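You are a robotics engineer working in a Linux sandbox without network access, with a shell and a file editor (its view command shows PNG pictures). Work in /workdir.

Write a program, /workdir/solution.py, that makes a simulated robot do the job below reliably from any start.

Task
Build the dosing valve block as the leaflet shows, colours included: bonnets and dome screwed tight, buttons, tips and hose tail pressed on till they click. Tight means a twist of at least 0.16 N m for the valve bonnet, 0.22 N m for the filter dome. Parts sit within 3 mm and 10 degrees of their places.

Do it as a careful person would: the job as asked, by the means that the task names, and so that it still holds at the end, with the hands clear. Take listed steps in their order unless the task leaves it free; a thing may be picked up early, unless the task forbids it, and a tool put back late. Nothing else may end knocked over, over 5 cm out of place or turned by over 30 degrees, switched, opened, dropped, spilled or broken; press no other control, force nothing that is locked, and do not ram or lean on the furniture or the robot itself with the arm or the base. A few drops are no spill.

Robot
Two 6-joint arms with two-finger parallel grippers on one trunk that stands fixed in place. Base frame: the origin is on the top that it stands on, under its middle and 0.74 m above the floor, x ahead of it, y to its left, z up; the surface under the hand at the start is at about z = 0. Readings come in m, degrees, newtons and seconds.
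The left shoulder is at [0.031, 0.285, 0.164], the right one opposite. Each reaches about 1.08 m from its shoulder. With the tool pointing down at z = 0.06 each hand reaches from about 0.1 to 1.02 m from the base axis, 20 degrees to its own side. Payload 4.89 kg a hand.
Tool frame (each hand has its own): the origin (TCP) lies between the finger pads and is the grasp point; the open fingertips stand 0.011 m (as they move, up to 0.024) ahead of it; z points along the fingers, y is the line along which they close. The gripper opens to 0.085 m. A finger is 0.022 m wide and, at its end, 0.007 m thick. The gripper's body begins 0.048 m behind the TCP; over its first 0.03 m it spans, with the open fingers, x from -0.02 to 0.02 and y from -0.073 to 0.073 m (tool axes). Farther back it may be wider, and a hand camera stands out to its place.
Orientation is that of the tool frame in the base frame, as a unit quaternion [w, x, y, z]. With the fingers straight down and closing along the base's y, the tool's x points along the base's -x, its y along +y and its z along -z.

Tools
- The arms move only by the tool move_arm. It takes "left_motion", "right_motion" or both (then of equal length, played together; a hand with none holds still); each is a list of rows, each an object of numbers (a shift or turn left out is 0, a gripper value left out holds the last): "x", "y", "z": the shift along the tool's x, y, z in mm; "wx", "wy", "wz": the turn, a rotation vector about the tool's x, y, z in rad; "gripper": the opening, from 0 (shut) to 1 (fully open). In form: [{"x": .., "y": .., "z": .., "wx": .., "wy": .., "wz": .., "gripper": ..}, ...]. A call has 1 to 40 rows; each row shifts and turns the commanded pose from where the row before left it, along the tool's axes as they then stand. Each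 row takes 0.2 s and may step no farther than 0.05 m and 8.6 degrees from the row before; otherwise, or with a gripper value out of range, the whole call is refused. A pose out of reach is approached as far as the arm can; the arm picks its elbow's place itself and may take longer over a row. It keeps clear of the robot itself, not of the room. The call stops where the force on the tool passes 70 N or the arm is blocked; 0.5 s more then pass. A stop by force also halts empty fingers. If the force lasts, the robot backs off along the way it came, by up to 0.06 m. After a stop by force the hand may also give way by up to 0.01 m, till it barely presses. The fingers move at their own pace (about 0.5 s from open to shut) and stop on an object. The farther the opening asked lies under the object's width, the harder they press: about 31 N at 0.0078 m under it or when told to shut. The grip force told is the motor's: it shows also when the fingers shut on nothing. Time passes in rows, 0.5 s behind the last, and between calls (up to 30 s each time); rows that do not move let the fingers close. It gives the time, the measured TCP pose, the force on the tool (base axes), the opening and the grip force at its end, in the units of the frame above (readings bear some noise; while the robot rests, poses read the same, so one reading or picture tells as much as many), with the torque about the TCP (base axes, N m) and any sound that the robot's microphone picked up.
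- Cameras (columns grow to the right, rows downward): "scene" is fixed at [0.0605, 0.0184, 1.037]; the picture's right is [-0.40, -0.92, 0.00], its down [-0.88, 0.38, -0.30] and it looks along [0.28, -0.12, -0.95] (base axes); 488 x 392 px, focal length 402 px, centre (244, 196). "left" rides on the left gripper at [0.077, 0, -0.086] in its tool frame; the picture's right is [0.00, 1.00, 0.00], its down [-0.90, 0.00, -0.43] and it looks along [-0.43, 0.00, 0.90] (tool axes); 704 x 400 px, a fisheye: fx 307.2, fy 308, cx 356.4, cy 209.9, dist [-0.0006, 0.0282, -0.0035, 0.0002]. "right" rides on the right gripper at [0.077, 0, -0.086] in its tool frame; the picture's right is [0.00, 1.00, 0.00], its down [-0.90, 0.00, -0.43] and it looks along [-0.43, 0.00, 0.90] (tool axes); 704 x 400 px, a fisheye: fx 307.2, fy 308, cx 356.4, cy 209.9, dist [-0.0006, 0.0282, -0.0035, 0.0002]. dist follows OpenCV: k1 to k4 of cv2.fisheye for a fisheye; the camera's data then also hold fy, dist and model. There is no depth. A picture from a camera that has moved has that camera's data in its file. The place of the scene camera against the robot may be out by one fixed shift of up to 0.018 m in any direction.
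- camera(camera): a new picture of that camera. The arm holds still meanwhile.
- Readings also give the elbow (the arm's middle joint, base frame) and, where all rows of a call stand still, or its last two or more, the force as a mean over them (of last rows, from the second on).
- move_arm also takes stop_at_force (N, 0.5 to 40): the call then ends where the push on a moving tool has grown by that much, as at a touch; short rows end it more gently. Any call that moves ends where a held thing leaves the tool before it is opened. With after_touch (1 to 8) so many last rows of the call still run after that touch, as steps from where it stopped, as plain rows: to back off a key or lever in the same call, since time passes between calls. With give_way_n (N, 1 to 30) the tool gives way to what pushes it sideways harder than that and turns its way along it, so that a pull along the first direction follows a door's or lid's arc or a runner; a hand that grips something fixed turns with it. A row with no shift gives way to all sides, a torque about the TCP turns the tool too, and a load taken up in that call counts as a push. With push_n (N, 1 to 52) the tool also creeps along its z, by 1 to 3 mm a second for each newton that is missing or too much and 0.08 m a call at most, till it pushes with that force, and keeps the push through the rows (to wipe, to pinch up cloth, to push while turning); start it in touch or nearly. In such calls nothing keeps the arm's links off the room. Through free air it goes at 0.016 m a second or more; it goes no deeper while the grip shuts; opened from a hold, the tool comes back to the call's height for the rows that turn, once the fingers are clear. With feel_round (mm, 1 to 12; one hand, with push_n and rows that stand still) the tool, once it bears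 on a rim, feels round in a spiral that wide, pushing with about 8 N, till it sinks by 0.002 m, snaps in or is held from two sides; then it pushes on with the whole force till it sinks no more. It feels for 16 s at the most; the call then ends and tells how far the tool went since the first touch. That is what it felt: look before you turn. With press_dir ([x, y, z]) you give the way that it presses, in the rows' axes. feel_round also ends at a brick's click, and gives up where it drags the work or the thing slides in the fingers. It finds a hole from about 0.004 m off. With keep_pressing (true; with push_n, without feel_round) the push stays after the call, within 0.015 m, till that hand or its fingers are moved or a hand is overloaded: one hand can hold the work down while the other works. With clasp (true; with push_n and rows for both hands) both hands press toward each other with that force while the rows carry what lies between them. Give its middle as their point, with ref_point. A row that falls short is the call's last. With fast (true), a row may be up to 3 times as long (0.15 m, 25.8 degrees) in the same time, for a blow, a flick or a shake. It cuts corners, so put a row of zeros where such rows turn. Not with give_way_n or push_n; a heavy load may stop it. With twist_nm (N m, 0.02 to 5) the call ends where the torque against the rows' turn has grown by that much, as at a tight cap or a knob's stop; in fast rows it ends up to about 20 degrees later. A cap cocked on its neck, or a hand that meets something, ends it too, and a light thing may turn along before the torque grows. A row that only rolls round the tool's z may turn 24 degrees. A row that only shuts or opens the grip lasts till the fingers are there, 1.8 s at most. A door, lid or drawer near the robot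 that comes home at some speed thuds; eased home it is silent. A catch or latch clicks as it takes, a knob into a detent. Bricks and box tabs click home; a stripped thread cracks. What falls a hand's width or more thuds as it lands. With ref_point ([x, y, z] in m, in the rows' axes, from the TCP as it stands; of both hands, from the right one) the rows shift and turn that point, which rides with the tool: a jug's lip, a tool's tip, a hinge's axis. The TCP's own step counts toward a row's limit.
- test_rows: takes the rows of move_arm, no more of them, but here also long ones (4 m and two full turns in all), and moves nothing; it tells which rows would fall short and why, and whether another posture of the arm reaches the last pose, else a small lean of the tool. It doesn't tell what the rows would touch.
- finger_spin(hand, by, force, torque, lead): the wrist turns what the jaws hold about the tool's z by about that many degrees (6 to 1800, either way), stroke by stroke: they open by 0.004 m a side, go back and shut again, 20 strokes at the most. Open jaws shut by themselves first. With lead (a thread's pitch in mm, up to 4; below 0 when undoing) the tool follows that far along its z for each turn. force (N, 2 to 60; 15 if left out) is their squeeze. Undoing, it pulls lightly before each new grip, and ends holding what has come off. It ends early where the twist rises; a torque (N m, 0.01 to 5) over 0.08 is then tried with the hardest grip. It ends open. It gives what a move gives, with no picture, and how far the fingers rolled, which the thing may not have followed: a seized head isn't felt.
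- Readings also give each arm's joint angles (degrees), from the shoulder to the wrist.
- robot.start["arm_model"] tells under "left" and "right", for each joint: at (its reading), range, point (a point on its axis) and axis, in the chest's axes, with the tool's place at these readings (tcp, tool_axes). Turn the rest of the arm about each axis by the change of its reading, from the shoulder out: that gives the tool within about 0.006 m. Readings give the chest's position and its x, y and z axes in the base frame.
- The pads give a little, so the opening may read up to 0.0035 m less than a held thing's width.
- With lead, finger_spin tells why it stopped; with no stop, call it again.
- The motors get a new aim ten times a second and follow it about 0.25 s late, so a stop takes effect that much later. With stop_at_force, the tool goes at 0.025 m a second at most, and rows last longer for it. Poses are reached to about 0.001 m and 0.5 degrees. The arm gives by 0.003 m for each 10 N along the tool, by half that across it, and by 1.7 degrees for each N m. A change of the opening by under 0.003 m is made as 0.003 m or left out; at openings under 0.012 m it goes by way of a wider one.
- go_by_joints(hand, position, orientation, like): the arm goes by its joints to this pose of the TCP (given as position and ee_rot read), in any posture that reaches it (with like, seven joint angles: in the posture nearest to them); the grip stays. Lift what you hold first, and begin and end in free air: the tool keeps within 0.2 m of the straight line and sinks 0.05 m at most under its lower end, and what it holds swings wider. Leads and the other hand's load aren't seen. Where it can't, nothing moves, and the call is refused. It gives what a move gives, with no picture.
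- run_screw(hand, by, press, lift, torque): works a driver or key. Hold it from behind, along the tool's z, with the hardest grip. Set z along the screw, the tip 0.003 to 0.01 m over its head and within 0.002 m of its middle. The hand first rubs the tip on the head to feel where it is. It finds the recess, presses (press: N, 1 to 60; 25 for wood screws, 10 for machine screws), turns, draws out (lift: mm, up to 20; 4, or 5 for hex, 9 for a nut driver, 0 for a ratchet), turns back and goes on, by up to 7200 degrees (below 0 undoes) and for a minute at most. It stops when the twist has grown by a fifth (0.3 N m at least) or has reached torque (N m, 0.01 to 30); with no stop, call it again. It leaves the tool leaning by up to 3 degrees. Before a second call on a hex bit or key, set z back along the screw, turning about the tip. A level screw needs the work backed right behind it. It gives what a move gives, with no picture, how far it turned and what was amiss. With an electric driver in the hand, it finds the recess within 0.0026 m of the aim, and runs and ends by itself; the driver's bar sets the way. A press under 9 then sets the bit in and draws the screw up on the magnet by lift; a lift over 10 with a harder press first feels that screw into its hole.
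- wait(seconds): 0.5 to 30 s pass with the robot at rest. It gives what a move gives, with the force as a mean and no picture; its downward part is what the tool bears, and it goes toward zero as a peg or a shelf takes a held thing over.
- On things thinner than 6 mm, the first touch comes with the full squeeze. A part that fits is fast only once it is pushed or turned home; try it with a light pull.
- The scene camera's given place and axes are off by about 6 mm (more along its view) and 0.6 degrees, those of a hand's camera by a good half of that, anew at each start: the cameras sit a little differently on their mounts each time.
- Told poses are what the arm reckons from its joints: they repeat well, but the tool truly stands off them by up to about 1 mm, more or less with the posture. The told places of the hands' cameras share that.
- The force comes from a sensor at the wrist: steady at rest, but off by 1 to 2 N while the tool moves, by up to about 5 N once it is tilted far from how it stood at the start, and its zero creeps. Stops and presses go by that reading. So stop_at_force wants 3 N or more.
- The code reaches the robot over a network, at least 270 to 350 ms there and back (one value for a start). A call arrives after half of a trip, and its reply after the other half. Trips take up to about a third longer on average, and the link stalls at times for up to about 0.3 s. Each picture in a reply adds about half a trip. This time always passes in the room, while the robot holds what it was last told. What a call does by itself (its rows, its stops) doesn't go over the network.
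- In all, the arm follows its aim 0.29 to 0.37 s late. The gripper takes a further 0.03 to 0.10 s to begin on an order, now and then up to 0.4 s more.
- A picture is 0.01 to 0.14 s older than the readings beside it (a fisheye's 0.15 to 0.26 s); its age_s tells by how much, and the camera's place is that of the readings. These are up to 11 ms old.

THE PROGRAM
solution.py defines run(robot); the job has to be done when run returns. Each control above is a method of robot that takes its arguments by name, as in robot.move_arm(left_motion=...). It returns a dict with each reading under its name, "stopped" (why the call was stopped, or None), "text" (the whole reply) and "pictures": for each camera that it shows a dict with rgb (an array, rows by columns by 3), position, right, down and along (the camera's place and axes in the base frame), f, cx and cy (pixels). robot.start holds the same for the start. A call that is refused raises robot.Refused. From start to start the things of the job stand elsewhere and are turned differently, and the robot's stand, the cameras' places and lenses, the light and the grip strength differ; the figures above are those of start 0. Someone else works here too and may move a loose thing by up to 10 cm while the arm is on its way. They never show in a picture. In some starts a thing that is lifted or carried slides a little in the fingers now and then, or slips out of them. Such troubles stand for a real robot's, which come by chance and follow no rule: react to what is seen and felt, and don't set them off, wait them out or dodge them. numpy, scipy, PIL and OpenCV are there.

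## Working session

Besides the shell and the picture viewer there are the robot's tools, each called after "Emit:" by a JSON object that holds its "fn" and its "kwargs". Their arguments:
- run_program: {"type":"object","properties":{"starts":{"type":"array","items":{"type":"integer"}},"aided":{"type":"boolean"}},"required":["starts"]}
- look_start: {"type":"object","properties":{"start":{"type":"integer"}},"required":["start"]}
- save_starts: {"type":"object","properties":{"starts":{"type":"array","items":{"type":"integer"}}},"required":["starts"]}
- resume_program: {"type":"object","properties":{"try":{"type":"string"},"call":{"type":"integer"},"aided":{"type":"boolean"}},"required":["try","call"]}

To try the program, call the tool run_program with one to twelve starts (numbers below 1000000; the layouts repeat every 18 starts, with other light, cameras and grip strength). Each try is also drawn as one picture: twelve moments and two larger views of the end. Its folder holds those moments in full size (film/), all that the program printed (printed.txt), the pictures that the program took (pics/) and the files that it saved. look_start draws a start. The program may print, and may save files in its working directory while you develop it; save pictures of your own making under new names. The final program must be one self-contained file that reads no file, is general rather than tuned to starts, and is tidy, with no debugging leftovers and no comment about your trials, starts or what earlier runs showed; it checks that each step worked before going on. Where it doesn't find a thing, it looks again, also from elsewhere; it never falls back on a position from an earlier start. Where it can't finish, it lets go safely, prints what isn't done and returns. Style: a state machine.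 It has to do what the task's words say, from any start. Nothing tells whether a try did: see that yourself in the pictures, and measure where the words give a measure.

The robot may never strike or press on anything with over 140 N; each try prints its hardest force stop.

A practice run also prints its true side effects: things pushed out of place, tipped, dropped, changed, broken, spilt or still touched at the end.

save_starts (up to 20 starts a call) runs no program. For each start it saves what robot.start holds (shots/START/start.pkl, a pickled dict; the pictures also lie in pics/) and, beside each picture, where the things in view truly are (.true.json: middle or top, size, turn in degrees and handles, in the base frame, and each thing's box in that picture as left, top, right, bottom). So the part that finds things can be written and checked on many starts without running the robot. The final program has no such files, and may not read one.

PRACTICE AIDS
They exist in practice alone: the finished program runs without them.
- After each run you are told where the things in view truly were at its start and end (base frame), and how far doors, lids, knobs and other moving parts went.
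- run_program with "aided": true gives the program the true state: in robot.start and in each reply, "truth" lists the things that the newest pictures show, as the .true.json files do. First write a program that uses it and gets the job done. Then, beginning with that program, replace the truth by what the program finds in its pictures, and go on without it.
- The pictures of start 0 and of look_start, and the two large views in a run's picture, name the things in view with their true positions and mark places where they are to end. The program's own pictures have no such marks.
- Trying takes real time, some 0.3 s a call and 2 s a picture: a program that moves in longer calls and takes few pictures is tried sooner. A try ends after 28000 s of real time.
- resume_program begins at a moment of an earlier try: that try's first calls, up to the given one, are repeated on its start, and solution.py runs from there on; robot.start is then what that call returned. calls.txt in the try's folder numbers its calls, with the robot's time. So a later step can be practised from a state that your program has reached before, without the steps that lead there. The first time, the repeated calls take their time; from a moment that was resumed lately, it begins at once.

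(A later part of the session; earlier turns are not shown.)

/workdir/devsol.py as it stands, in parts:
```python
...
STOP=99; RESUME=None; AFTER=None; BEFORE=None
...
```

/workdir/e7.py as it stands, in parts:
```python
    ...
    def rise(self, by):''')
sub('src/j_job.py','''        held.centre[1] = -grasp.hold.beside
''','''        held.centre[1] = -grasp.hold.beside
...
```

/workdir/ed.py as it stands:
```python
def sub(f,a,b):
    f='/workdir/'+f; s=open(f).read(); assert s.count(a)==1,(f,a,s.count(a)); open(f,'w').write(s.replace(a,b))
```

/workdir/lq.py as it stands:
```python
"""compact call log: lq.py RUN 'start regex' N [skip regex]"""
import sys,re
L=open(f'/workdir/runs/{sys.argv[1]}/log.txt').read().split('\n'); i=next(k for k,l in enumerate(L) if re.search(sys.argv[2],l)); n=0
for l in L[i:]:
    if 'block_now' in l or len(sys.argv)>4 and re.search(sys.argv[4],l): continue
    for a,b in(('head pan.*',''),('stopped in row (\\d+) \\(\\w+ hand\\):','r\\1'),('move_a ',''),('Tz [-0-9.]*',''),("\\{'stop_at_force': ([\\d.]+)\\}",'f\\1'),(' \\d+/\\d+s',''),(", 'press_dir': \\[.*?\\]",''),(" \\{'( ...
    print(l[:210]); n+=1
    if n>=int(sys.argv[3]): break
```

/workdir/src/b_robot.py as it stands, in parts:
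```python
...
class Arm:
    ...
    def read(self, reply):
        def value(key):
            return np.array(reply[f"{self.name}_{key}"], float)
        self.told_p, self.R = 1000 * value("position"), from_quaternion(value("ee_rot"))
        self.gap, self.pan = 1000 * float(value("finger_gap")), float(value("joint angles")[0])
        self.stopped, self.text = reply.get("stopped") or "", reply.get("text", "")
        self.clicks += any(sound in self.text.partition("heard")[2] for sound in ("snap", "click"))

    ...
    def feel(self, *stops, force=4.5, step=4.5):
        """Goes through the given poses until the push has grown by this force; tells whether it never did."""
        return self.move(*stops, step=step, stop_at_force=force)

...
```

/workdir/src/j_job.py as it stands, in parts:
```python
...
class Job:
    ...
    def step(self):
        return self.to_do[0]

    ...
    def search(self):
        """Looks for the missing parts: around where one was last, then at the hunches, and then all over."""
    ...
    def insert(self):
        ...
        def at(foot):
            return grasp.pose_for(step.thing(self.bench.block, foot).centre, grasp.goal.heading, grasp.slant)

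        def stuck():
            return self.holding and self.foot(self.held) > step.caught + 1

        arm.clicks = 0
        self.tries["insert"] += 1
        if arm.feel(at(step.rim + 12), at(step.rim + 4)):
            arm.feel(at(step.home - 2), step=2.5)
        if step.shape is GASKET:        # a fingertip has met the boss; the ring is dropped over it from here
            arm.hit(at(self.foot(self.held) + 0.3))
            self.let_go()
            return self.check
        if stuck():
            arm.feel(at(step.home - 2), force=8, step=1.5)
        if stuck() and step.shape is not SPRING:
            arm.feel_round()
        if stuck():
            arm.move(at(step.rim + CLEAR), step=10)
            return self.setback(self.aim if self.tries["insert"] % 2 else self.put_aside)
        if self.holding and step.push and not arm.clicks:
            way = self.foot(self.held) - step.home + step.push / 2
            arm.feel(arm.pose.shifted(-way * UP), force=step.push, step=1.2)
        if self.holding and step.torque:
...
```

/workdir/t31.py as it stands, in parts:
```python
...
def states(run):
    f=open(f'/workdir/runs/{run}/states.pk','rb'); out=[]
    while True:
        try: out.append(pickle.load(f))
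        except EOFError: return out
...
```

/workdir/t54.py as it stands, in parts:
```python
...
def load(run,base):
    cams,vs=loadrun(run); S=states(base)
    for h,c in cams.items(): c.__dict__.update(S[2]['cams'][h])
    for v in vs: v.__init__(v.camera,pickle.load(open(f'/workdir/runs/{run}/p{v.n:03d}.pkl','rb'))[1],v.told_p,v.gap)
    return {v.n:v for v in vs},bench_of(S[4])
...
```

```bash
cd /workdir; python lq.py 026_start67 '#148 ' 110 'test_r|camera| pic |g 85|g 84' | tail -75 | cut -c1-170; grep -n "feel_round" runs/02[56]_*/log.txt runs/015_*/log.txt | sed 's/head pan.*Tz//' | cut -c1-220
```

```text
#198 r [366.7 -100.8 133.3] F [0.5 0.2 -0.1] g 34.4/0 
#199 r [374.9 -95.1 133.4] F [-0.2 0. 0. ] g 34.4/0 
 follow green seat [373. -95.4 63.5] l3.0 h163 s1.00 d[-2.7 -0.2 -0. ] snug 0.34 
== pick seat (middle)
#202 r [373.7 -95. 88.1] F [-0.2 -0.3 0.1] g 34.4/0 f4.5 
#203 r [373.7 -94.9 88.5] F [-0.1 -0.6 0.1] g 21.2/17 
#204 r [372.4 -95.4 132.9] F [0. 0.1 -0.8] g 21.2/17 
== carry seat (middle)
#206 r [376.4 -95.7 112.4] F [-0.4 -0.3 -0.1] g 21.2/16 
== aim seat (middle)
 in_hand seat d[0.3 0. 0. ] turn[-0. -0. -0.] s0.40 snug 0.30 
== insert seat (middle)
#208 r [376.8 -95.5 94.6] F [-0.2 -0.2 0. ] g 21.2/17 f4.5 
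#209 r [376.2 -95.2 89.8] F [-2.1 0.5 -0.4] g 21.2/16 f4.5 r5 TOUCH 
#210 r [376.1 -95. 89.5] F [-1.5 0.1 0.5] g 21.2/16 f8 r5 TOUCH 
#211 r [374.7 -97.6 85.6] F [-0.1 0. 0.1] g 20.8/15 {'push_n': 9, 'feel_round': 3} r8 it sank and bears again, or is held from two sides the right tool went since the fir
#212 r [374.8 -96.6 85. ] F [-0.4 1. 0.2] g 20.4/14 f6 r6 TOUCH 
#213 r [374.5 -97.6 85.2] F [-0.3 -0.3 0.1] g 30.0/0 
#214 r [374.2 -97.8 135.5] F [-0.4 0. -0.3] g 30.0/0 
== check seat (middle)
#216 r [375.4 -96. 134.6] F [-0.5 -0.6 -0.4] g 30.0/0 
 in_place seat (middle) [0.2 0.2 -0. ] lean 0.8 s1.17 snug 0.55 
== tick_off seat (middle)
== choose seat (right) 
== plan seat (right) 
 right [282.4 -337.7 40.3] h-15 t12.0 open 34 > [380.1 -185.4 86.8] h0 t12.0 
== approach seat (right) 
#228 r [366.5 -100.7 116.1] F [0.4 -0.1 0. ] g 34.0/0 
#229 r [282.5 -337.8 85.3] F [-1. 0.1 0.2] g 34.0/0 
 follow green seat [278.2 -336.4 15.9] l0.0 h-43 s1.29 d[-0. 0.2 0. ] snug 0.80 
== pick seat (right) 
#232 r [282.6 -337.7 39.8] F [-0.5 0.4 0. ] g 34.0/0 f4.5 
#233 r [282.6 -337.7 40.1] F [-0.6 -0.1 1. ] g 20.4/13 
#234 r [282.5 -337.8 85. ] F [-1. -0.4 -0.5] g 20.4/12 
== carry seat (right) 
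#236 r [381. -185.3 112.4] F [-1.1 0.1 -0.3] g 20.4/13 
== aim seat (right) 
 in_hand seat d[0.1 -0. 0.1] turn[-0. 0.1 -0. ] s0.96 snug 0.56 
== insert seat (right) 
#238 r [380.7 -185.3 94.2] F [-1. 0.5 -0.3] g 20.4/12 f4.5 
#239 r [381. -185.2 84.4] F [-0.8 0. 0.6] g 20.4/13 f4.5 r7 TOUCH 
#240 r [381. -185.2 84.5] F [-0.8 0.2 0.5] g 20.0/19 f6 r4 TOUCH 
#241 r [381. -185.2 84.5] F [-0.9 0. -0.1] g 30.4/0 
#242 r [380.1 -185.5 134. ] F [-0.9 0.2 -0.8] g 30.4/0 
== check seat (right)
#244 r [380. -185.5 133.9] F [-0.6 0.4 -1. ] g 30.4/0 
 in_place seat (right) [0. -0.1 0.1] lean 2.2 s1.16 snug 0.63 
== tick_off seat (right)
== choose filter (left) 
== plan filter (left) 
 right [268. -82.9 58. ] h0 t0.0 open 32 > [375.3 -5.3 104.8] h0 t0.0 
== approach filter (left) 
#250 r [365.6 -185.6 115.9] F [0.5 0.2 0. ] g 32.0/0 
#251 r [268.3 -82.1 103.5] F [-0.3 -0.3 0.1] g 32.0/0 
 follow teal filter [268.2 -83.3 30.1] l0.0 h117 s1.09 d[0.2 -0.3 0. ] snug 0.59 
== pick filter (left) 
#254 r [268.3 -82.8 57.8] F [-0.7 -0.1 -0.1] g 32.0/0 f4.5 
#255 r [268.3 -82.8 58. ] F [-0.4 -0.1 0. ] g 20.4/35 
#256 r [268.1 -82.8 103.3] F [-0.6 -0.1 -0.8] g 20.4/35 
== carry filter (left) 
#258 r [375.6 -4.8 131.3] F [-0.6 -0.4 0.2] g 20.4/35 
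== aim filter (left) 
 in_hand filter d[-0.1 -0.2 -0. ] turn[0. 0.1 -0. ] s0.71 snug 0.59 
== insert filter (left) 
#260 r [375.3 -5.2 114. ] F [-0.8 -0.3 -0.2] g 20.4/35 f4.5 
#261 r [375.9 -5.4 102. ] F [-0.5 -0.5 0.3] g 20.4/35 f4.5 r7 TOUCH 
#262 r [375.9 -5.4 102. ] F [-0.5 -0.4 1.3] g 20.4/35 f6 r5 TOUCH 
#263 r [375.9 -5.4 102. ] F [-0.9 -0.4 -0.1] g 28.0/0 
#264 r [375.7 -5.3 151.5] F [-0.3 -0.4 -1. ] g 28.0/0 
== check filter (left)
#266 r [375.8 -5.3 151.5] F [-0.6 -0.1 -0.9] g 28.0/0 
 in_place filter (left) [-0. -0.2 0.1] lean 0.7 s0.77 snug 0.70 
== tick_off filter (left)
== choose blue stem (middle) 
== plan blue stem (middle) 
runs/025_start55/log.txt:643:#466 2924/1263s move_a r [ 344.  -136.3   88.3] F [2.5 1.2 6.1] Tz -0.07 g 13.7/31 {'push_n': 9, 'feel_round': 3, 'press_dir': [0.8234992776024797, -0.002701480411259969, 0.5673108863625929]}
runs/025_start55/log.txt:653:#472 3044/1290s move_a r [ 346.2 -134.3   87.6] F [-0.7  2.2  8.6] Tz -0.06 g 13.7/31 {'push_n': 9, 'feel_round': 3, 'press_dir': [0.8219678755393205, -0.002615223278681, 0.5695278502253434]}
runs/025_start59/log.txt:157:#106 495/227s move_a r [ 426.5 -186.8   88.6] F [-0.1  0.   0.2] Tz 0.01 g 20.3/18 {'push_n': 9, 'feel_round': 3, 'press_dir': [-0.2087306241136388, 0.00020977952172225006, 0.977973150215165]
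runs/025_start59/log.txt:262:#186 805/360s move_a r [ 426.5 -185.5  113.1] F [-0.4  1.1  1.8] Tz 0.02 g 8.0/36 {'push_n': 9, 'feel_round': 3} stopped in row 8 (right hand): it sank and bears again, or is held from two si
runs/025_start59/log.txt:396:#286 1818/696s move_a l [430.    6.7 146.2] F [ -1.4  -0.1 -16.1] Tz 0.05 g 39.2/36 {'push_n': 9, 'feel_round': 3} stopped in row 8 (left hand): it sank and bears again, or is held from two s
runs/025_start66/log.txt:158:#109 505/243s move_a r [ 415.9 -184.    84.1] F [ 1.8 -0.1  1.3] Tz -0.03 g 20.0/13 {'push_n': 9, 'feel_round': 3, 'press_dir': [0.2128247534485867, 0.003978032774739939, 0.9770822890457496]}
runs/026_start59/log.txt:835:#625 3112/1472s move_a r [ 352.3 -178.8   82.4] F [-2.   1.4  4. ] Tz -0.18 g 13.6/36 {'push_n': 9, 'feel_round': 3, 'press_dir': [0.8557246155151546, 0.0032305979204960422, 0.517421439092398
runs/026_start67/log.txt:258:#211 771/383s move_a r [374.7 -97.6  85.6] F [-0.1  0.   0.1] Tz 0.01 g 20.8/15 {'push_n': 9, 'feel_round': 3} stopped in row 8 (right hand): it sank and bears again, or is held from two side
runs/026_start70/log.txt:816:#604 3114/1488s move_a r [ 355.1 -185.3   87.1] F [-1.7 -0.5  3.2] Tz 0.01 g 13.7/34 {'push_n': 9, 'feel_round': 3, 'press_dir': [0.49479425879300554, -0.0005116796885139663, 0.86900999973642
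runs/026_start72/log.txt:131:#92 447/202s move_a r [427.5 -93.6  87.9] F [ 0.2 -1.3  0.4] Tz 0.03 g 20.0/14 {'push_n': 9, 'feel_round': 3, 'press_dir': [-0.19899502512397385, 0.0, 0.9800004999835397]} stopped in row 8 (r
runs/026_start72/log.txt:141:#98 542/224s move_a r [427.9 -94.3  85.1] F [1.3 0.5 0.6] Tz 0.02 g 20.3/12 {'push_n': 9, 'feel_round': 3, 'press_dir': [-0.20483828897977613, -0.005966163756692508, 0.978777645969682]} stopp
runs/026_start72/log.txt:758:#559 3163/1406s move_a r [ 351.5 -176.2   89.7] F [-0.6 -1.6  5.5] Tz 0.06 g 13.5/39 {'push_n': 9, 'feel_round': 3, 'press_dir': [0.764021843365014, -0.006823802109725163, 0.6451542905222842]
runs/026_start72/log.txt:768:#565 3309/1433s move_a r [ 343.1 -174.7   89.3] F [-1.8 -1.9  7.4] Tz 0.14 g 13.5/39 {'push_n': 9, 'feel_round': 3, 'press_dir': [0.7642636249312539, -0.004062042095701726, 0.6448911624564049
runs/026_start75/log.txt:230:#164 647/320s move_a r [423.4 -94.7 114.3] F [0.2 1.  0.8] Tz 0.01 g 8.1/34 {'push_n': 9, 'feel_round': 3} stopped in row 8 (right hand): it sank and bears again, or is held from two sides th
runs/015_start42/log.txt:620:#452 2536/1138s move_a r [372.3  -3.9  91.8] F [-2.1 -5.   8.6] Tz 0.01 g 11.6/30 {'push_n': 9, 'feel_round': 3}  the right tool went since the first touch: [0.0, 0.0011, -0.0021]
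runs/015_start42/log.txt:630:#458 2590/1155s move_a r [373.6  -7.   91.2] F [-1.   3.2  1.8] Tz -0.02 g 11.6/30 {'push_n': 9, 'feel_round': 3} stopped in row 8 (right hand): it sank and bears again, or is held from two s
runs/015_start44/log.txt:258:#203 884/369s move_a l [371.  -82.5  88.8] F [-0.3 -0.2  1.6] Tz -0.01 g 20.4/18 {'push_n': 9, 'feel_round': 3} stopped in row 8 (left hand): it sank and bears again, or is held from two side
runs/015_start44/log.txt:291:#231 1031/423s move_a r [374.8 -83.4  87.1] F [-1.1  0.7 -0.1] Tz -0.02 g 20.9/17 {'push_n': 9, 'feel_round': 3} stopped in row 8 (right hand): it sank and bears again, or is held from two si
runs/015_start46/log.txt:126:#90 441/202s move_a l [425.2   5.9  83.4] F [ 1.1 -0.5  0.2] Tz -0.03 g 20.4/9 {'push_n': 9, 'feel_round': 3} stopped in row 8 (left hand): it sank and bears again, or is held from two sides 
```

```bash
cd /workdir; for r in runs/015_* runs/025_* runs/026_*; do n=$(basename $r); python - <<E
import re
L=open('$r/log.txt').read().split('\n')
blocks=[];cur=None
for l in L:
    if l.startswith('=='):
        cur=[l] if 'insert seat' in l else None
        if cur: blocks.append(cur)
    elif cur is not None: cur.append(l)
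for b in blocks:
    if any("'stop_at_force': 8" in l for l in b):
        print('$n',b[0][:40],' | '.join((re.search(r'\[\s*[-\d.]+\s+[-\d.]+\s+([-\d.]+)\s*\]',l).group(1)+' '+''.join(re.findall(r"force': ([\d.]+)|(feel_round)",l)[0] if re.findall(r"force': ([\d.]+)|(feel_round)",l) else '')) for l in b[1:] if 'move_a' in l))
E
done; python lq.py 026_start72 '== insert seat \(middle' 32 'test_r|camera| pic '
```

```text
015_start44 == insert seat (right)  95.9 4.5 | 91.2 4.5 | 88.2 8 | 88.2 6 | 88.2  | 138.3 
015_start44 == insert seat (right) {'insert': 1, 'ch 94.9 4.5 | 90.7 4.5 | 88.8 8 | 88.9 6 | 88.7  | 138.1 
015_start44 == insert seat (right) {'insert': 2, 'ch 95.3 4.5 | 90. 4.5 | 89.3 8 | 88.8 feel_round | 88.7 6 | 88.7  | 138.2 
015_start44 == insert seat (right) {'insert': 3, 'ch 95.9 4.5 | 89.6 4.5 | 89.3 8 | 87.1 feel_round | 87.1 6 | 87.1  | 137. 
015_start46 == insert seat (middle)  95.7 4.5 | 91.2 4.5 | 90. 8 | 83.4 feel_round | 83.4 6 | 82.2  | 131.8 
025_start58 == insert seat (middle)  94.6 4.5 | 88.7 4.5 | 86.5 8 | 86.1 6 | 86.1  | 136.5 
025_start59 == insert seat (right)  94.7 4.5 | 91.6 4.5 | 90.1 8 | 88.6 feel_round | 88.3 6 | 88.3  | 137.9 
025_start66 == insert seat (right)  94.6 4.5 | 90.4 4.5 | 89.3 8 | 84.1 feel_round | 84. 6 | 84.5  | 133.3 
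026_start67 == insert seat (middle)  94.4 4.5 | 90.1 4.5 | 87.2 8 | 87.3 6 | 87.3  | 136.9 
026_start67 == insert seat (middle) {'insert': 1, 'c 94.8 4.5 | 89.7 4.5 | 88.5 8 | 88.5 6 | 88.6  | 138.3 
026_start67 == insert seat (middle) {'insert': 2, 'c 94.6 4.5 | 89.8 4.5 | 89.5 8 | 85.6 feel_round | 85. 6 | 85.2  | 135.5 
026_start72 == insert seat (middle)  93.7 4.5 | 89.8 4.5 | 89.4 8 | 87.9 feel_round | 112.2 
026_start72 == insert seat (middle) {'insert': 1, 's 94.2 4.5 | 88.5 4.5 | 88.5 8 | 85.1 feel_round | 85. 6 | 85.  | 135.2 
026_start75 == insert seat (middle)  96.3 4.5 | 92.4 4.5 | 89.1 8 | 89.1 6 | 88.9  | 138.9 
== insert seat (middle) 
#89 r [429.1 -94.5 93.7] F [0. 0.8 -0.3] g 20.0/14 f4.5 
#90 r [429.5 -94.7 89.8] F [0.4 0.2 -0.3] g 20.0/14 f4.5 r4 TOUCH 
#91 r [429.3 -94.9 89.4] F [0.2 0.7 -0.4] g 20.0/14 f8 r4 TOUCH 
#92 r [427.5 -93.6 87.9] F [0.2 -1.3 0.4] g 20.0/14 {'push_n': 9, 'feel_round': 3} r8 it sank and bears again, or is held from two sides the right tool went since the first touch: [-0.002, 0.0012, -0.0011]
#93 r [429.4 -95. 112.2] F [0.6 1.2 -0.2] g 20.0/14 
== aim seat (middle)
 in_hand seat d[-0. -0.1 -0. ] turn[-0. -0.1 -0. ] s0.74 snug 0.40 
== insert seat (middle)
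#95 r [429. -95.1 94.2] F [-0.4 0.6 0.4] g 20.0/13 f4.5 
#96 r [429.2 -94.5 88.5] F [0.4 1.1 1.1] g 20.0/14 f4.5 r5 TOUCH 
#97 r [429.3 -94.6 88.5] F [-0.4 1.3 1.1] g 20.3/13 f8 r5 TOUCH 
#98 r [427.9 -94.3 85.1] F [1.3 0.5 0.6] g 20.3/12 {'push_n': 9, 'feel_round': 3} r8 it sank and bears again, or is held from two sides the right tool went since the first touch: [-0.0016, 0.0005, -0.003]
#99 r [427.9 -94.6 85. ] F [0.2 0.5 0.2] g 20.3/13 f6 r4 TOUCH 
#100 r [427.9 -94.6 85. ] F [0.5 0.3 -0.6] g 29.6/0 
#101 r [428. -94.9 135.2] F [-0.3 -0.2 -1. ] g 29.6/0 
== check seat (middle)
#103 r [428.1 -94.9 135.1] F [-0.3 0.1 -0.9] g 29.6/0 
#104 r [428.1 -94.9 135.1] F [-0.2 -0.2 -0.9] g 84.8/0 
#105 r [415.2 -94.4 95.8] F [0.8 -0.9 0.4] g 84.8/0 
 in_place seat (middle) [0. 0.4 0.2] lean 1.5 s1.09 snug 0.53 
== tick_off seat (middle)
== choose seat (right) 
== plan seat (right) 
 left [305.1 114.5 41.5] h0 t0.0 open 34 > [425.3 -185. 87.4] h0 t0.0 
== approach seat (right) 
#108 r [480.3 -500.4 359.8] F [0.7 0.9 0. ] g 84.8/0 
#110 l [478.8 500.3 359.1] F [-0.5 -0.2 -0.3] g 85.3/0 
#111 l [478.8 500.3 359. ] F [-0.5 -0.3 -0.2] g 34.1/0 
#112 l [303.3 115.1 85.6] F [-0.4 0.5 0.5] g 34.1/0 
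 follow green seat [304.8 115. 16.6] l0.0 h-27 s1.26 d[-0.3 0.5 -0. ] snug 0.67 
== pick seat (right) 
```

```bash
cd /workdir; python - <<'E'
from ed import sub
sub('src/j_job.py','''        if stuck():
            arm.feel(at(step.home - 2), force=8, step=1.5)
''','''        if stuck() and step.shape is not SEAT:      # pushed harder, the soft seat would turn in the jaws
            arm.feel(at(step.home - 2), force=8, step=1.5)
''')
E
cat > cfg.py <<'E'
RESUME=('026_start67',90); STOP=2
E
cat ed.py; diff devsol.py solution.py && echo same; python - <<'E'
import pickle
f=open('/workdir/runs/026_start67/states.pk','rb')
for i in range(22):
    s=pickle.load(f); print(s['calls'],s['state'],s['progress'])
E
grep -n "== insert seat" -A1 runs/026_start75/log.txt | head; grep -n "== insert seat" -A1 runs/025_start58/log.txt | cut -c1-100| head -4
```

```text
def sub(f,a,b):
    f='/workdir/'+f; s=open(f).read(); assert s.count(a)==1,(f,a,s.count(a)); open(f,'w').write(s.replace(a,b))
same
0 survey 0
55 choose 0
55 plan 0
55 approach 0
61 pick 0
64 carry 0
66 aim 0
67 insert 0
71 check 0
76 tick_off 0
76 choose 1
76 plan 1
76 approach 1
84 pick 1
87 carry 1
89 aim 1
90 insert 1
96 check 1
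101 check 1
110 press 1
117 check 1
128 press 1
128:== insert seat (middle) 
129-#92 367/190s move_a l [425.7 -95.4  96.3] F [0.4 0.5 0.5] Tz 0.00 g 20.8/13 {'stop_at_force': 4.5}  
--
162:== insert seat (right) 
163-#117 461/236s move_a r [ 425.2 -184.    95.7] F [-0.7  0.8  0.5] Tz 0.03 g 20.1/12 {'stop_at_force': 4.5}  
121:== insert seat (middle) 
122-#80 357/171s move_a r [430.3   5.   94.6] F [ 0.5 -1.3  0.9] Tz -0.05 g 20.0/19 {'stop_at_force'
--
150:== insert seat (right) 
```

Emit:
{"fn": "resume_program", "kwargs": {"try": "026_start67", "call": 90, "aided": true}}

```text
start 67: the program ran to its end; ended at 219 s after 11 calls; force stops 0; side effects: none; picture: runs/029_start67/film.png
truly, at the start (base frame, m): valve seat middle [0.255, 0.115, 0.016], turned -90.0 degrees; blue valve stem middle [0.442, -0.076, 0.045], turned 150.0 degrees; valve spring middle [0.436, 0.197, 0.019], turned 61.0 degrees; white nozzle middle [0.31, 0.092, 0.027], turned 144.0 degrees; valve seat middle [0.278, -0.336, 0.016], turned -155.0 degrees; red valve stem middle [0.415, -0.305, 0.045], turned -90.0 degrees; valve spring middle [0.415, -0.375, 0.019], turned -90.0 degrees; black nozzle middle [0.335, -0.305, 0.027], turned -90.0 degrees; inlet filter middle [0.268, -0.083, 0.03], turned 158.0 degrees; bowl gasket middle [0.205, -0.165, 0.019], turned -90.0 degrees; valve bonnet middle [0.34, 0.178, 0.029], turned 35.0 degrees; blue valve button middle [0.225, 0.205, 0.017], turned -90.0 degrees; valve bonnet middle [0.315, -0.395, 0.035], turned -90.0 degrees; red valve button middle [0.225, -0.395, 0.017], turned -90.0 degrees; filter dome middle [0.385, 0.255, 0.037], turned -90.0 degrees; hose tail middle [0.205, -0.035, 0.032], turned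 -90.0 degrees
truly, at the end (base frame, m): valve seat middle [0.376, -0.095, 0.06], turned -87.0 degrees; blue valve stem middle [0.442, -0.076, 0.045], turned 150.0 degrees; valve spring middle [0.436, 0.197, 0.019], turned 61.0 degrees; white nozzle middle [0.31, 0.092, 0.027], turned 144.0 degrees; valve seat middle [0.278, -0.336, 0.016], turned -155.0 degrees; red valve stem middle [0.415, -0.305, 0.045], turned -90.0 degrees; valve spring middle [0.415, -0.375, 0.019], turned -90.0 degrees; black nozzle middle [0.335, -0.305, 0.027], turned -90.0 degrees; inlet filter middle [0.268, -0.083, 0.03], turned 159.0 degrees; bowl gasket middle [0.375, -0.004, 0.046], turned -15.0 degrees; valve bonnet middle [0.327, 0.196, 0.029], turned 127.0 degrees; blue valve button middle [0.225, 0.205, 0.017], turned -90.0 degrees; valve bonnet middle [0.315, -0.395, 0.035], turned -90.0 degrees; red valve button middle [0.225, -0.395, 0.017], turned -90.0 degrees; purple metering tip middle [0.128, -0.317, 0.007], turned -166.0 degrees; filter dome middle [0.385, 0.255, 0.037], turned -90.0 degrees
done 2 t218 cpu1
```

```bash
cd /workdir; python lq.py 029_start67 '== insert' 30; python lq.py 026_start72 '== plan purple tip' 70 'test_r|camera| pic '
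```

```text
== insert seat (middle) 
#91 l [376. -94.7 94.7] F [0. -0.8 0.8] g 20.8/13 f4.5 
#92 l [375.5 -93.5 89.7] F [-0.7 -0.9 0.6] g 20.8/13 f4.5 r4 TOUCH 
#93 l [375.6 -93.7 83. ] F [0. -0.8 1.6] g 20.4/16 {'push_n': 9, 'feel_round': 3} r8 it sank and bears again, or is held from two sides the left tool went since the first touch: [0.0007, 0.0, -0.0061]
#94 l [375.4 -94. 82.8] F [-0.5 -0.3 5.7] g 20.4/17 f6 
#95 l [375.3 -93.9 82.8] F [0.5 -1. 0.6] g 29.6/0 
#96 l [375.7 -93.7 129.3] F [0.4 -1. 0.4] g 30.0/0 
== check seat (middle)
#98 l [375.6 -94. 130.2] F [0.4 -0.9 0.3] g 30.0/0 
#99 l [375.5 -93.9 130.1] F [0.3 -1.1 0.2] g 85.2/0 
#100 l [365.3 -94.3 95.3] F [0.1 -0.5 -1. ] g 85.2/0 
#101 pic 1 1 check
 in_place seat (middle) [0. 0.1 0.4] lean 1.3 s1.11 snug 0.60 
== tick_off seat (middle)

== plan purple tip (right) 
 right [293.9 -216.8 35.4] h75 t40.0 open 25 > [354.2 -180.1 87.6] h-15 t-49.8 
== approach purple tip (right) 
#545 r [290.8 -233.4 80.1] F [1.1 0.9 -1.3] g 85.3/0 
#546 r [290.8 -233.4 80. ] F [1.2 0.9 -1.3] g 26.0/0 
#547 r [293.5 -217. 80.3] F [-0.3 -0.3 -0.3] g 26.0/0 
 follow purple tip [290.2 -231. 15.7] l89.8 h75 s0.95 d[0.1 -0.1 -0. ] snug 0.59 
== pick purple tip (right) 
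#550 r [294. -217.2 35.4] F [-1. -0.3 0.4] g 26.0/0 f4.5 
#551 r [293.9 -217.1 35.5] F [-0.8 -0.3 0.6] g 13.5/39 
#552 r [293.7 -217.4 79.8] F [-0.5 0.4 -0.8] g 13.5/39 
== carry purple tip (right) 
#554 r [354.1 -179.9 112.7] F [1.1 -1.6 0.2] g 13.5/39 
== aim purple tip (right) 
 in_hand tip d[-3.1 0.1 4.6] turn[0. -0. -0.] s1.01 snug 0.52 
== insert purple tip (right) 
#556 r [349.5 -179. 95.6] F [1.8 -2. 0.2] g 13.5/39 f4.5 
#557 r [349.4 -178.9 90. ] F [1.6 -1.2 0.7] g 13.5/39 f4.5 r5 TOUCH 
#558 r [349.5 -178.1 90.1] F [2.2 -1.8 2.2] g 13.5/39 f8 r4 TOUCH 
#559 r [351.5 -176.2 89.7] F [-0.6 -1.6 5.5] g 13.5/39 {'push_n': 9, 'feel_round': 3} the right tool went since the first touch: [0.002, 0.0021, -0.0002]
#560 r [350. -179.1 111.7] F [1.2 -1.5 0.2] g 13.5/39 
== aim purple tip (right)
 in_hand tip d[-5.1 0. 6.5] turn[0. -0. -0.] s1.08 snug 0.51 
== insert purple tip (right)
#562 r [340.9 -176. 95.1] F [1.4 -1.7 -0.3] g 13.5/39 f4.5 
#563 r [341.6 -176.3 89.8] F [1.7 -2.2 1.2] g 13.5/39 f4.5 r5 TOUCH 
#564 r [341.3 -176.2 89.8] F [1.1 -2.2 1.8] g 13.5/38 f8 r4 TOUCH 
#565 r [343.1 -174.7 89.3] F [-1.8 -1.9 7.4] g 13.5/39 {'push_n': 9, 'feel_round': 3} the right tool went since the first touch: [0.0021, 0.0016, -0.0002]
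#566 r [341.8 -176.4 111. ] F [1.1 -1.3 -0.2] g 13.5/39 
== put_aside purple tip (right)
== carry purple tip (right)
#568 r [299. -183.2 71.3] F [0.3 1.8 -1. ] g 13.5/39 
== aim purple tip (right)
 in_hand tip d[-0.4 -0. -0.1] turn[0. -0. -0.] s0.96 snug 0.33 
== set_down purple tip (right)
#570 r [299.1 -183.4 54.6] F [-0.5 1.4 -1.2] g 13.5/39 f4.5 
#571 r [298.9 -183.4 43.7] F [-0.4 2. -0.3] g 13.5/39 f3.5 
#572 r [298.9 -183.4 43.7] F [-0.4 2.1 -0.2] g 21.6/0 
#573 r [298.5 -183.6 93.7] F [0.1 1.7 -1. ] g 21.6/0 
== inspect purple tip (right)
#575 r [299. -182.8 93.8] F [0.1 2.1 -1.3] g 21.6/0 
#576 r [299. -183.1 93.7] F [-0.1 1.2 -1.3] g 85.3/0 
#577 r [301.6 -175.8 53.1] F [0.2 0.8 -0.6] g 85.3/0 
#580 r [296.1 -181.8 54.3] F [0.2 0.8 -0.1] g 85.3/0 
#583 r [275.8 -170.2 55.1] F [0.1 -1.1 -0.1] g 85.3/0 
 examine purple tip [285.9 -182.1 15.9] l90.5 h-22 s1.34 snug 0.53 n3 
== plan purple tip (right)
 right [296.7 -186.4 36.3] h-22 t30.0 open 25 > [353.7 -179.7 84.4] h-15 t-60.5 
== approach purple tip (right)
#586 r [275.9 -169.6 80.9] F [0.9 -1.2 -0.6] g 85.3/0 
#587 r [275.9 -169.7 80.9] F [0.9 -0.9 -0.4] g 25.2/0 
#588 r [296.1 -186.8 81.1] F [-0.2 2.3 -1.3] g 25.2/0 
 follow purple tip [285.7 -182.1 15.9] l90.5 h-22 s1.23 d[-0.3 -0. -0. ] snug 0.63 
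== pick purple tip (right)
#591 r [296.9 -185.6 36.3] F [0. 1.3 -0.5] g 25.2/0 f4.5 
#592 r [296.9 -185.7 36.3] F [0.6 1.3 -0.5] g 13.5/39 
#593 r [296.3 -186.9 81.1] F [0.4 1. -0.9] g 13.5/39 
== carry purple tip (right)
#595 r [353.4 -180. 109.6] F [1.4 -2.5 0.9] g 13.5/39 
== aim purple tip (right)
 in_hand tip d[-0.5 -0. -0. ] turn[0. -0.1 -0. ] s0.80 snug 0.50 
== insert purple tip (right)
#597 r [354.1 -179.3 90.8] F [1.1 -1.8 0.8] g 13.5/39 f4.5 
#598 r [354.1 -180. 84.7] F [2.2 -1.9 0.2] g 13.5/39 f4.5 r6 TOUCH 
#599 r [353.7 -179.8 82.4] F [1.4 -2.3 2.8] g 13.5/38 f15 r8 TOUCH 
#600 r [354.3 -179.6 82.4] F [1.4 -2.4 0.4] g 21.6/0 
#601 r [354.6 -179.6 132.1] F [2.1 -2.1 0.2] g 21.6/0 
== press purple tip (right)
#603 r [354.6 -179.6 132.2] F [2.2 -2. 0.4] g 21.6/0 
#604 r [354.6 -179.5 132.4] F [2.1 -2.5 0.5] g 0.0/32 
```

```bash
cd /workdir; cat src/g_finding.py; cat t56.py t41.py
```

```text
# ---------------------------------------------------------------- finding the parts

SURE, LIKELY, DOUBTFUL = 0.8, 0.5, 0.3      # scores of a match
LYING = {"stem": (98, 70), "nozzle": (90, 78), "hose tail": (90, 104), "gasket": ()}
RAISED = {"gasket": (0, 7), "tip": (0, 2)}       # by their stands
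REVERSIBLE = ("spring", "gasket")


def resting(shape, point, axis):
    """The shape with this axis, lying or standing on the given point."""
    r, z = shape.corners.T
    drop = (r * np.hypot(axis[0], axis[1]) - (z - shape.height / 2) * axis[2]).max()
    return Thing(shape, point + drop * UP, axis)


def axes_at(leans, apart):
    return [about_z(heading) @ about_y(lean)[:, 2] for lean in leans for heading in range(0, 360, apart)]


def lying_axes(shape):
    """The ways in which a shape can lie: on its head, level, or with one end of it on the ground."""
    return [-UP, *axes_at(LYING.get(shape.name, (90,)), 15)]


def disc(radius, step):
    points = lattice(*[np.arange(-radius, radius + 0.1, step)] * 2, [0], 0)[:, :3]
    return points[np.linalg.norm(points, axis=1) <= radius]


def merit(match):
    """A match's score, less for a lean in which a part hardly comes to rest."""
    return match.score * (0.7 if 0.5 < abs(match.axis[2]) < 0.94 else 1)


def beats(match, other):
    """Whether one of two matches of the same part is the better. The clear dome can pass for a bonnet."""
    if match.shape is DOME and other.shape is BONNET:
        return match.score > DOUBTFUL and np.linalg.norm(match.centre - other.centre) < 8
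    return other.shape is match.shape and match.score >= other.score and match.overlaps(other)


class Finder:
    """Finds parts in a set of pictures, in which the given solids may hide them."""

    def __init__(self, bench, views, screens=()):
        self.bench, self.views, self.screens = bench, views, screens

    def shown(self, view, points):
        shown = view.sees(points) & self.bench.in_sight(view.eye, points)
        if self.screens and shown.any():
            rays = unit(view.eye - points)
            for screen in self.screens:
                ahead = ((screen.centre - points) * rays).sum(axis=1, keepdims=True)
                near = np.linalg.norm(points + np.maximum(ahead, 0) * rays - screen.centre, axis=1) < screen.shape.reach
                along = np.maximum(ahead[near] + screen.shape.reach * np.linspace(-1, 1, 25), 1.5)
                walk = points[near, None] + along[..., None] * rays[near, None]
                shown[near] &= screen.distance(walk).min(axis=1) > -0.2
        return shown

    def around(self, point):
        """A finder with the three pictures that show a point best."""
        points = point + np.vstack([12 * np.eye(3), -12 * np.eye(3)[:2]])
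        views = [view for view in self.views
                 if (view.sees(points) & self.bench.in_sight(view.eye, points)).mean() > 0.6]
        return Finder(self.bench, sorted(views, key=lambda view: np.linalg.norm(view.eye - point))[:3], self.screens)

    def rate(self, thing, shifts):
        """How well the pictures bear out a thing's outline and paints, for each shifted copy of it."""
        total, weights = np.zeros(len(shifts)), 0.0
        for view in self.views:
            edges, tangents, faces, paints = thing.seen_from(view.eye)
            on_edge, on_face = np.split(self.shown(view, np.vstack([edges, faces])), [len(edges)])
            if on_edge.sum() < 8 or not on_face.any():
                continue
            thin = max(1, on_edge.sum() // 45) if len(shifts) > 1 else 1
            outline = view.support(edges[on_edge][::thin], tangents[on_edge][::thin], shifts)
            pixels, paints = view.project(faces[on_face][::thin] + shifts[:, None]), paints[on_face][::thin]
            colour = sum(view.read(paint, pixels[:, paints == paint]).sum(axis=1) for paint in set(paints))
            total += on_edge.mean() * outline * ramp(colour / len(paints), 0.25, 0.9)
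            weights += on_edge.mean()
        return total / max(weights, 0.5 * len(self.views), 0.5) / thing.shape.par

    def slid(self, thing, shifts=np.zeros((1, 3))):
        """The thing, shifted by the best of the given shifts."""
        scores = self.rate(thing, shifts)
        return replace(thing, centre=thing.centre + shifts[scores.argmax()], score=float(scores.max()))

    def edges_of(self, thing, reach):
        """For each piece of a thing's outline in each picture: where it is, and what View.find_edges tells."""
        pieces = [(np.zeros((0, 3)), np.zeros(0), np.zeros(0, bool), np.zeros((0, 3)))]
        for view in self.views:
            edges, tangents, _, _ = thing.seen_from(view.eye)
            seen = self.shown(view, edges)
            if seen.any():
                pieces.append((edges[seen], *view.find_edges(edges[seen], tangents[seen], reach)))
        return [np.concatenate(column) for column in zip(*pieces)]

    def snugness(self, thing):
        """The share of a thing's outline that lies right on an edge of the pictures."""
        _, offsets, found, _ = self.edges_of(thing, 2)
        return (found * np.exp(-(offsets / 0.7) ** 2)).sum() / (len(found) + 5)

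    def refine(self, thing, spread, axes=np.eye(3)):
        """Moves a thing onto the pictures' edges; spread says how far it may shift along and turn about the axes."""
        strayed = np.zeros(6)
        for reach in (4, 3, 2, 2):
            points, offsets, found, slopes = self.edges_of(thing, reach)
            slopes = np.hstack([slopes @ axes, np.radians(np.cross(points - thing.centre, slopes)) @ axes])
            # The errors along an outline hang together, so a picture counts as a few readings only.
            trust = min(1, np.sqrt((20 * len(self.views) + 1) / (found.sum() + 1)))
            step = robust_step(slopes[found], offsets[found], max(0.5, reach / 4), trust * np.array(spread), strayed)
            strayed += step
            thing = replace(thing, centre=thing.centre + axes @ step[:3], axis=rotation(axes @ step[3:]) @ thing.axis)
        return self.slid(thing)

    def settle(self, thing):
        """Refines a guess; a thing stands straight unless leaning fits it clearly better."""
        free = self.refine(thing, [6, 6, 2, 10, 10, 10])
        if abs(free.axis[2]) < 0.98:
            return free
        straight = self.refine(replace(free, axis=np.sign(free.axis[2]) * UP), [6, 6, 1, 0.01, 0.01, 0.01])
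        return free if free.score > straight.score + 0.06 else straight

    def search(self, shape, point, axes, radius, tries=3):
        """The best match of a shape near a point, resting with one of the given axes; None if there is none."""
        finder = self.around(point)
        if not finder.views:
            return None
        shifts = disc(radius, np.linalg.norm(finder.views[0].eye - point) / 125)
        grounds = self.bench.ground(point + shifts)
        guesses = [finder.slid(resting(shape, np.append(point[:2], ground + raised), axis), shifts[grounds == ground])
                   for ground, axis in product(set(grounds), axes)
                   for raised in (RAISED.get(shape.name, (0,)) if axis[2] > 0.9 else (0,))]
        guesses = sorted(guesses, key=merit, reverse=True)[:tries]
        return max((finder.settle(guess) for guess in guesses if guess.score > 0.25), key=merit, default=None)

    def tidied(self, thing):
        """The thing, no lower than the ground lets it be, and right side up if that is all the same."""
        if thing.shape.name in REVERSIBLE and thing.lean > 90:
            thing = thing.flipped()
        lowest = resting(thing.shape, np.append(thing.centre[:2], self.bench.ground(thing.centre)), thing.axis).centre
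        return replace(thing, centre=lowest) if 0 < lowest[2] - thing.centre[2] < 3 else thing

    def examine(self, shape, point, radius):
        """The best match of a shape that rests near a point in any way, with its two ends told apart."""
        match = self.search(shape, point, [UP, *lying_axes(shape), *axes_at((35, 72), 20)], radius, tries=6)
        if match and shape.name not in REVERSIBLE:
            ways = [match]
            for _ in range(3):
                ways.append(self.settle(self.slid(ways[-1].flipped(), np.outer(np.arange(-4, 4.1, 0.5), match.axis))))
            match = max(ways, key=lambda way: self.snugness(way) + way.score - 0.3 * (way.lean > 130))
        return match and self.tidied(match)

    def follow(self, thing):
        """Where a resting thing is now, if it has moved by a few millimetres at most."""
        spread = [2, 2, 0.3, 0.01, 0.01, 0.01 if thing.lean < 1 else 5]
        return max((self.refine(start, spread) for start in (thing, self.slid(thing, disc(6, 0.8)))),
                   key=lambda match: match.score - 0.03 * np.linalg.norm(match.centre - thing.centre))

    def in_hand(self, thing, tool_R, was_up):
        """Where a held thing sits between the pads: about as it was taken, or where it has slid down to.

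        was_up is the direction that pointed up when it was taken.
        """
        swing = 0.01 if thing.shape is SPRING else 1        # its coils would pass for the ends of a leaning spring
        shifts = np.vstack([np.outer(np.arange(-14, 5, 0.8), unit(up)) for up in (UP, UP + was_up, was_up)])
        turned = [replace(thing, axis=rotation(angle * swing * tool_R[:, 1]) @ thing.axis)
                  for angle in range(-24, 25, 6)]
        swung = max((self.slid(guess, shifts) for guess in turned), key=lambda guess: guess.score)
        matches = [(self.refine(thing, [1, 0.3, 0.5, 0.5, swing, 0.5], tool_R), 0),
                   (self.refine(self.slid(thing, shifts), [1, 0.3, 1, 0.5, swing, 0.5], tool_R), 0.25),
                   (self.refine(swung, [2, 0.3, 2, 0.5, 6 * swing, 0.5], tool_R), 0.6)]
        return max(matches, key=lambda match: match[0].score + 2 * self.snugness(match[0]) - match[1])[0]

    def in_place(self, step):
        """The part of a step as it sits in or over its place; None if it isn't there."""
        rises = np.arange(-2, step.rim - step.home + 2, 0.5)
        home = step.thing(self.bench.block, step.home)
        seen = self.refine(self.slid(home, np.outer(rises, UP)), [0.3, 0.6, 3, 3, 3, 0.01])
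        if step.shape is GASKET:
            seen = max(seen, *self.askew(home, step.rim), key=lambda match: match.score + self.snugness(match))
        return seen if seen.score > DOUBTFUL else None

    def askew(self, ring, rim):
        """Matches of a ring that hangs on the rim of its boss, with its low side swung out."""
        out, rise = (a.ravel() for a in np.mgrid[0:14:1.5, rim - 9:rim + 2:1.5])
        guesses = [self.slid(replace(ring, axis=axis), np.outer(out, level(heading_of(axis))) + np.outer(rise, UP))
                   for axis in axes_at((10, 20, 30, 40), 15)]
        return [self.refine(guess, [2, 2, 2, 6, 6, 6]) for guess in sorted(guesses, key=lambda guess: -guess.score)[:4]]

    def block_now(self):
        """The block as the pictures show it, if they bear that out; else as it was known."""
        block = self.bench.block
        marks = self.refine(Landmarks(LANDMARKS[0][0], block.origin, block.R[:, 0]), [1, 1, 0.01, 0.01, 0.01, 0.2])
        return marks.block if self.snugness(marks) > 0.4 else block

    def survey(self, wanted, known, mirages=(), area=None):
        """Looks for the wanted shapes all over the pictures or in an area, keeping off the things already known.

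        Gives as many of the best matches as are wanted, and the runners-up.
        """
        plan = Plan(self.views, lambda points: self.bench.ground(points) + 11, self.bench.in_sight)
        free, clutter, matches = self.bench.open_ground(plan.points), plan.clutter(), []
        if area:
            free &= area.distance(plan.points) < 50
        for upright, shape in product((True, False), sorted(wanted, key=lambda shape: shape.paint in GREYS)):
            likely = cv2.GaussianBlur(plan.paint(shape.paint), (0, 0), shape.radius / 2 / plan.STEP)
            if shape.paint in GREYS:
                likely = clutter * (0.7 + likely) * (upright | (self.bench.stands.away > 6))
                for thing in known + [match for match in matches if match.score > SURE]:
                    likely *= thing.distance(plan.points) > 8
            radius = max(14, (0.7 if shape.paint in GREYS else 0.4) * shape.height)
            for spot in plan.peaks(likely * free, 0.06, 0.7 * shape.radius + 10, 50 if upright else 20):
                sure = [match for match in matches if match.score > SURE]
                if not upright and sum(match.shape is shape for match in sure) >= wanted[shape]:
                    break
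                if any(thing.distance(spot) < (8 if thing.shape is shape else 0) for thing in known + sure):
                    continue
                match = self.search(shape, spot, [UP] if upright else lying_axes(shape), radius)
                if match and self.bench.open_ground(match.centre) and not any(map(match.overlaps, known)):
                    match = replace(self.tidied(match), score=match.score * self.credit(match, mirages))
                    matches = [other for other in matches if not beats(match, other)]
                    matches += [] if any(beats(other, match) for other in matches) else [match]
        found, spares = [], []
        for match in sorted(matches, key=lambda match: match.score * (1 - match.lean / 500), reverse=True):
            if match.score > DOUBTFUL and not any(map(match.overlaps, found)):
                rivals = sum(thing.shape is match.shape for thing in found)
                (found if rivals < wanted[match.shape] else spares).append(match)
        return found, spares

    def credit(self, match, mirages):
        """How far a match can be trusted: less if it fits loosely, lies on the block or has been refuted before."""
        on_block = self.bench.ground(match.centre) > self.bench.table + MAT_HEIGHT + 1
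        refuted = any(mirage.shape is match.shape and mirage.overlaps(match) for mirage in mirages)
        return min(1, self.around(match.centre).snugness(match) / 0.45) * 0.6 ** (int(on_block) + refuted)
from t31 import *
exec(open('snap.py').read())
def P(p): return '%s h%.0f t%.0f'%(np.round(p.p),p.heading,p.tilt)
def jobat(run,state,prog,k=0):
    s=[s for s in states(run) if s['state']==state and s['progress']==prog][k]; print('calls',s['calls'],'pic',s['pic']); return thaw(s['job'])
if __name__=='__main__':
    job=jobat('015_start49','plan',17,1); pl=job.planner(); th=job.part; print(job.bench.block,[P(b) for a in job.arms for b in a.barred])
    ch=pl.choices(th)
    gs=list(islice(pl.grasps(th,ch,lambda g:0.5*abs(g.pose.tilt)),200)); print(len(ch),len(gs),sorted({(g.arm.name,round(g.pose.heading),g.pose.tilt,g.by_the_ends) for g in gs}))
    print([s.round() for s in islice(pl.free_spots(gs[0].pose.p),12)])
    for pose,rested in islice(pl.ways_down(gs[0],False),30):
        g=pl.plan(rested,job.step,0); print(P(pose),rested.axis.round(2),g and (g.arm.name,P(g.pose)))
from t31 import *
import re
import functools
setup=functools.lru_cache(1)(setup)
def inspections(run,name):
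    cams,V,S=setup(run)
    for s,nx in zip(S,S[1:]):
        if s['state']=='inspect' and s['part'] and SHAPES[s['part'][0]].name==name:
            vs=[V[n] for n in range(s['pic']+1,nx['pic']+1)]; b=bench_of(s)
            scr=[Thing(SHAPES[i],c,a,sc) for i,c,a,sc in s['loose'] if sc>LIKELY]+[t.thing(b.block,t.home) for t in STEPS[:s['progress']]]
            i,c,a,sc=s['part']; yield Finder(b,vs,scr),Thing(SHAPES[i],c,a,sc),nx['part'] and Thing(SHAPES[nx['part'][0]],*nx['part'][1:])
if __name__=='__main__':
  ims=[]
  for run in sys.argv[1:]:
    for F,old,new in inspections(run,'bonnet'):
        if not new or not 25<new.lean<155: continue
        other=F.settle(F.slid(new.flipped(),np.outer(np.arange(-4,4.1,.5),new.axis)))
        print(run,new.centre.round(),'s %.2f snug %.2f | flipped s %.2f snug %.2f'%(new.score,F.snugness(new),other.score,F.snugness(other)))
        if F.snugness(new)<.38: ims+=[crop(v,new.centre,45,3,[new]) for v in F.views]
  grid(ims,6)
```

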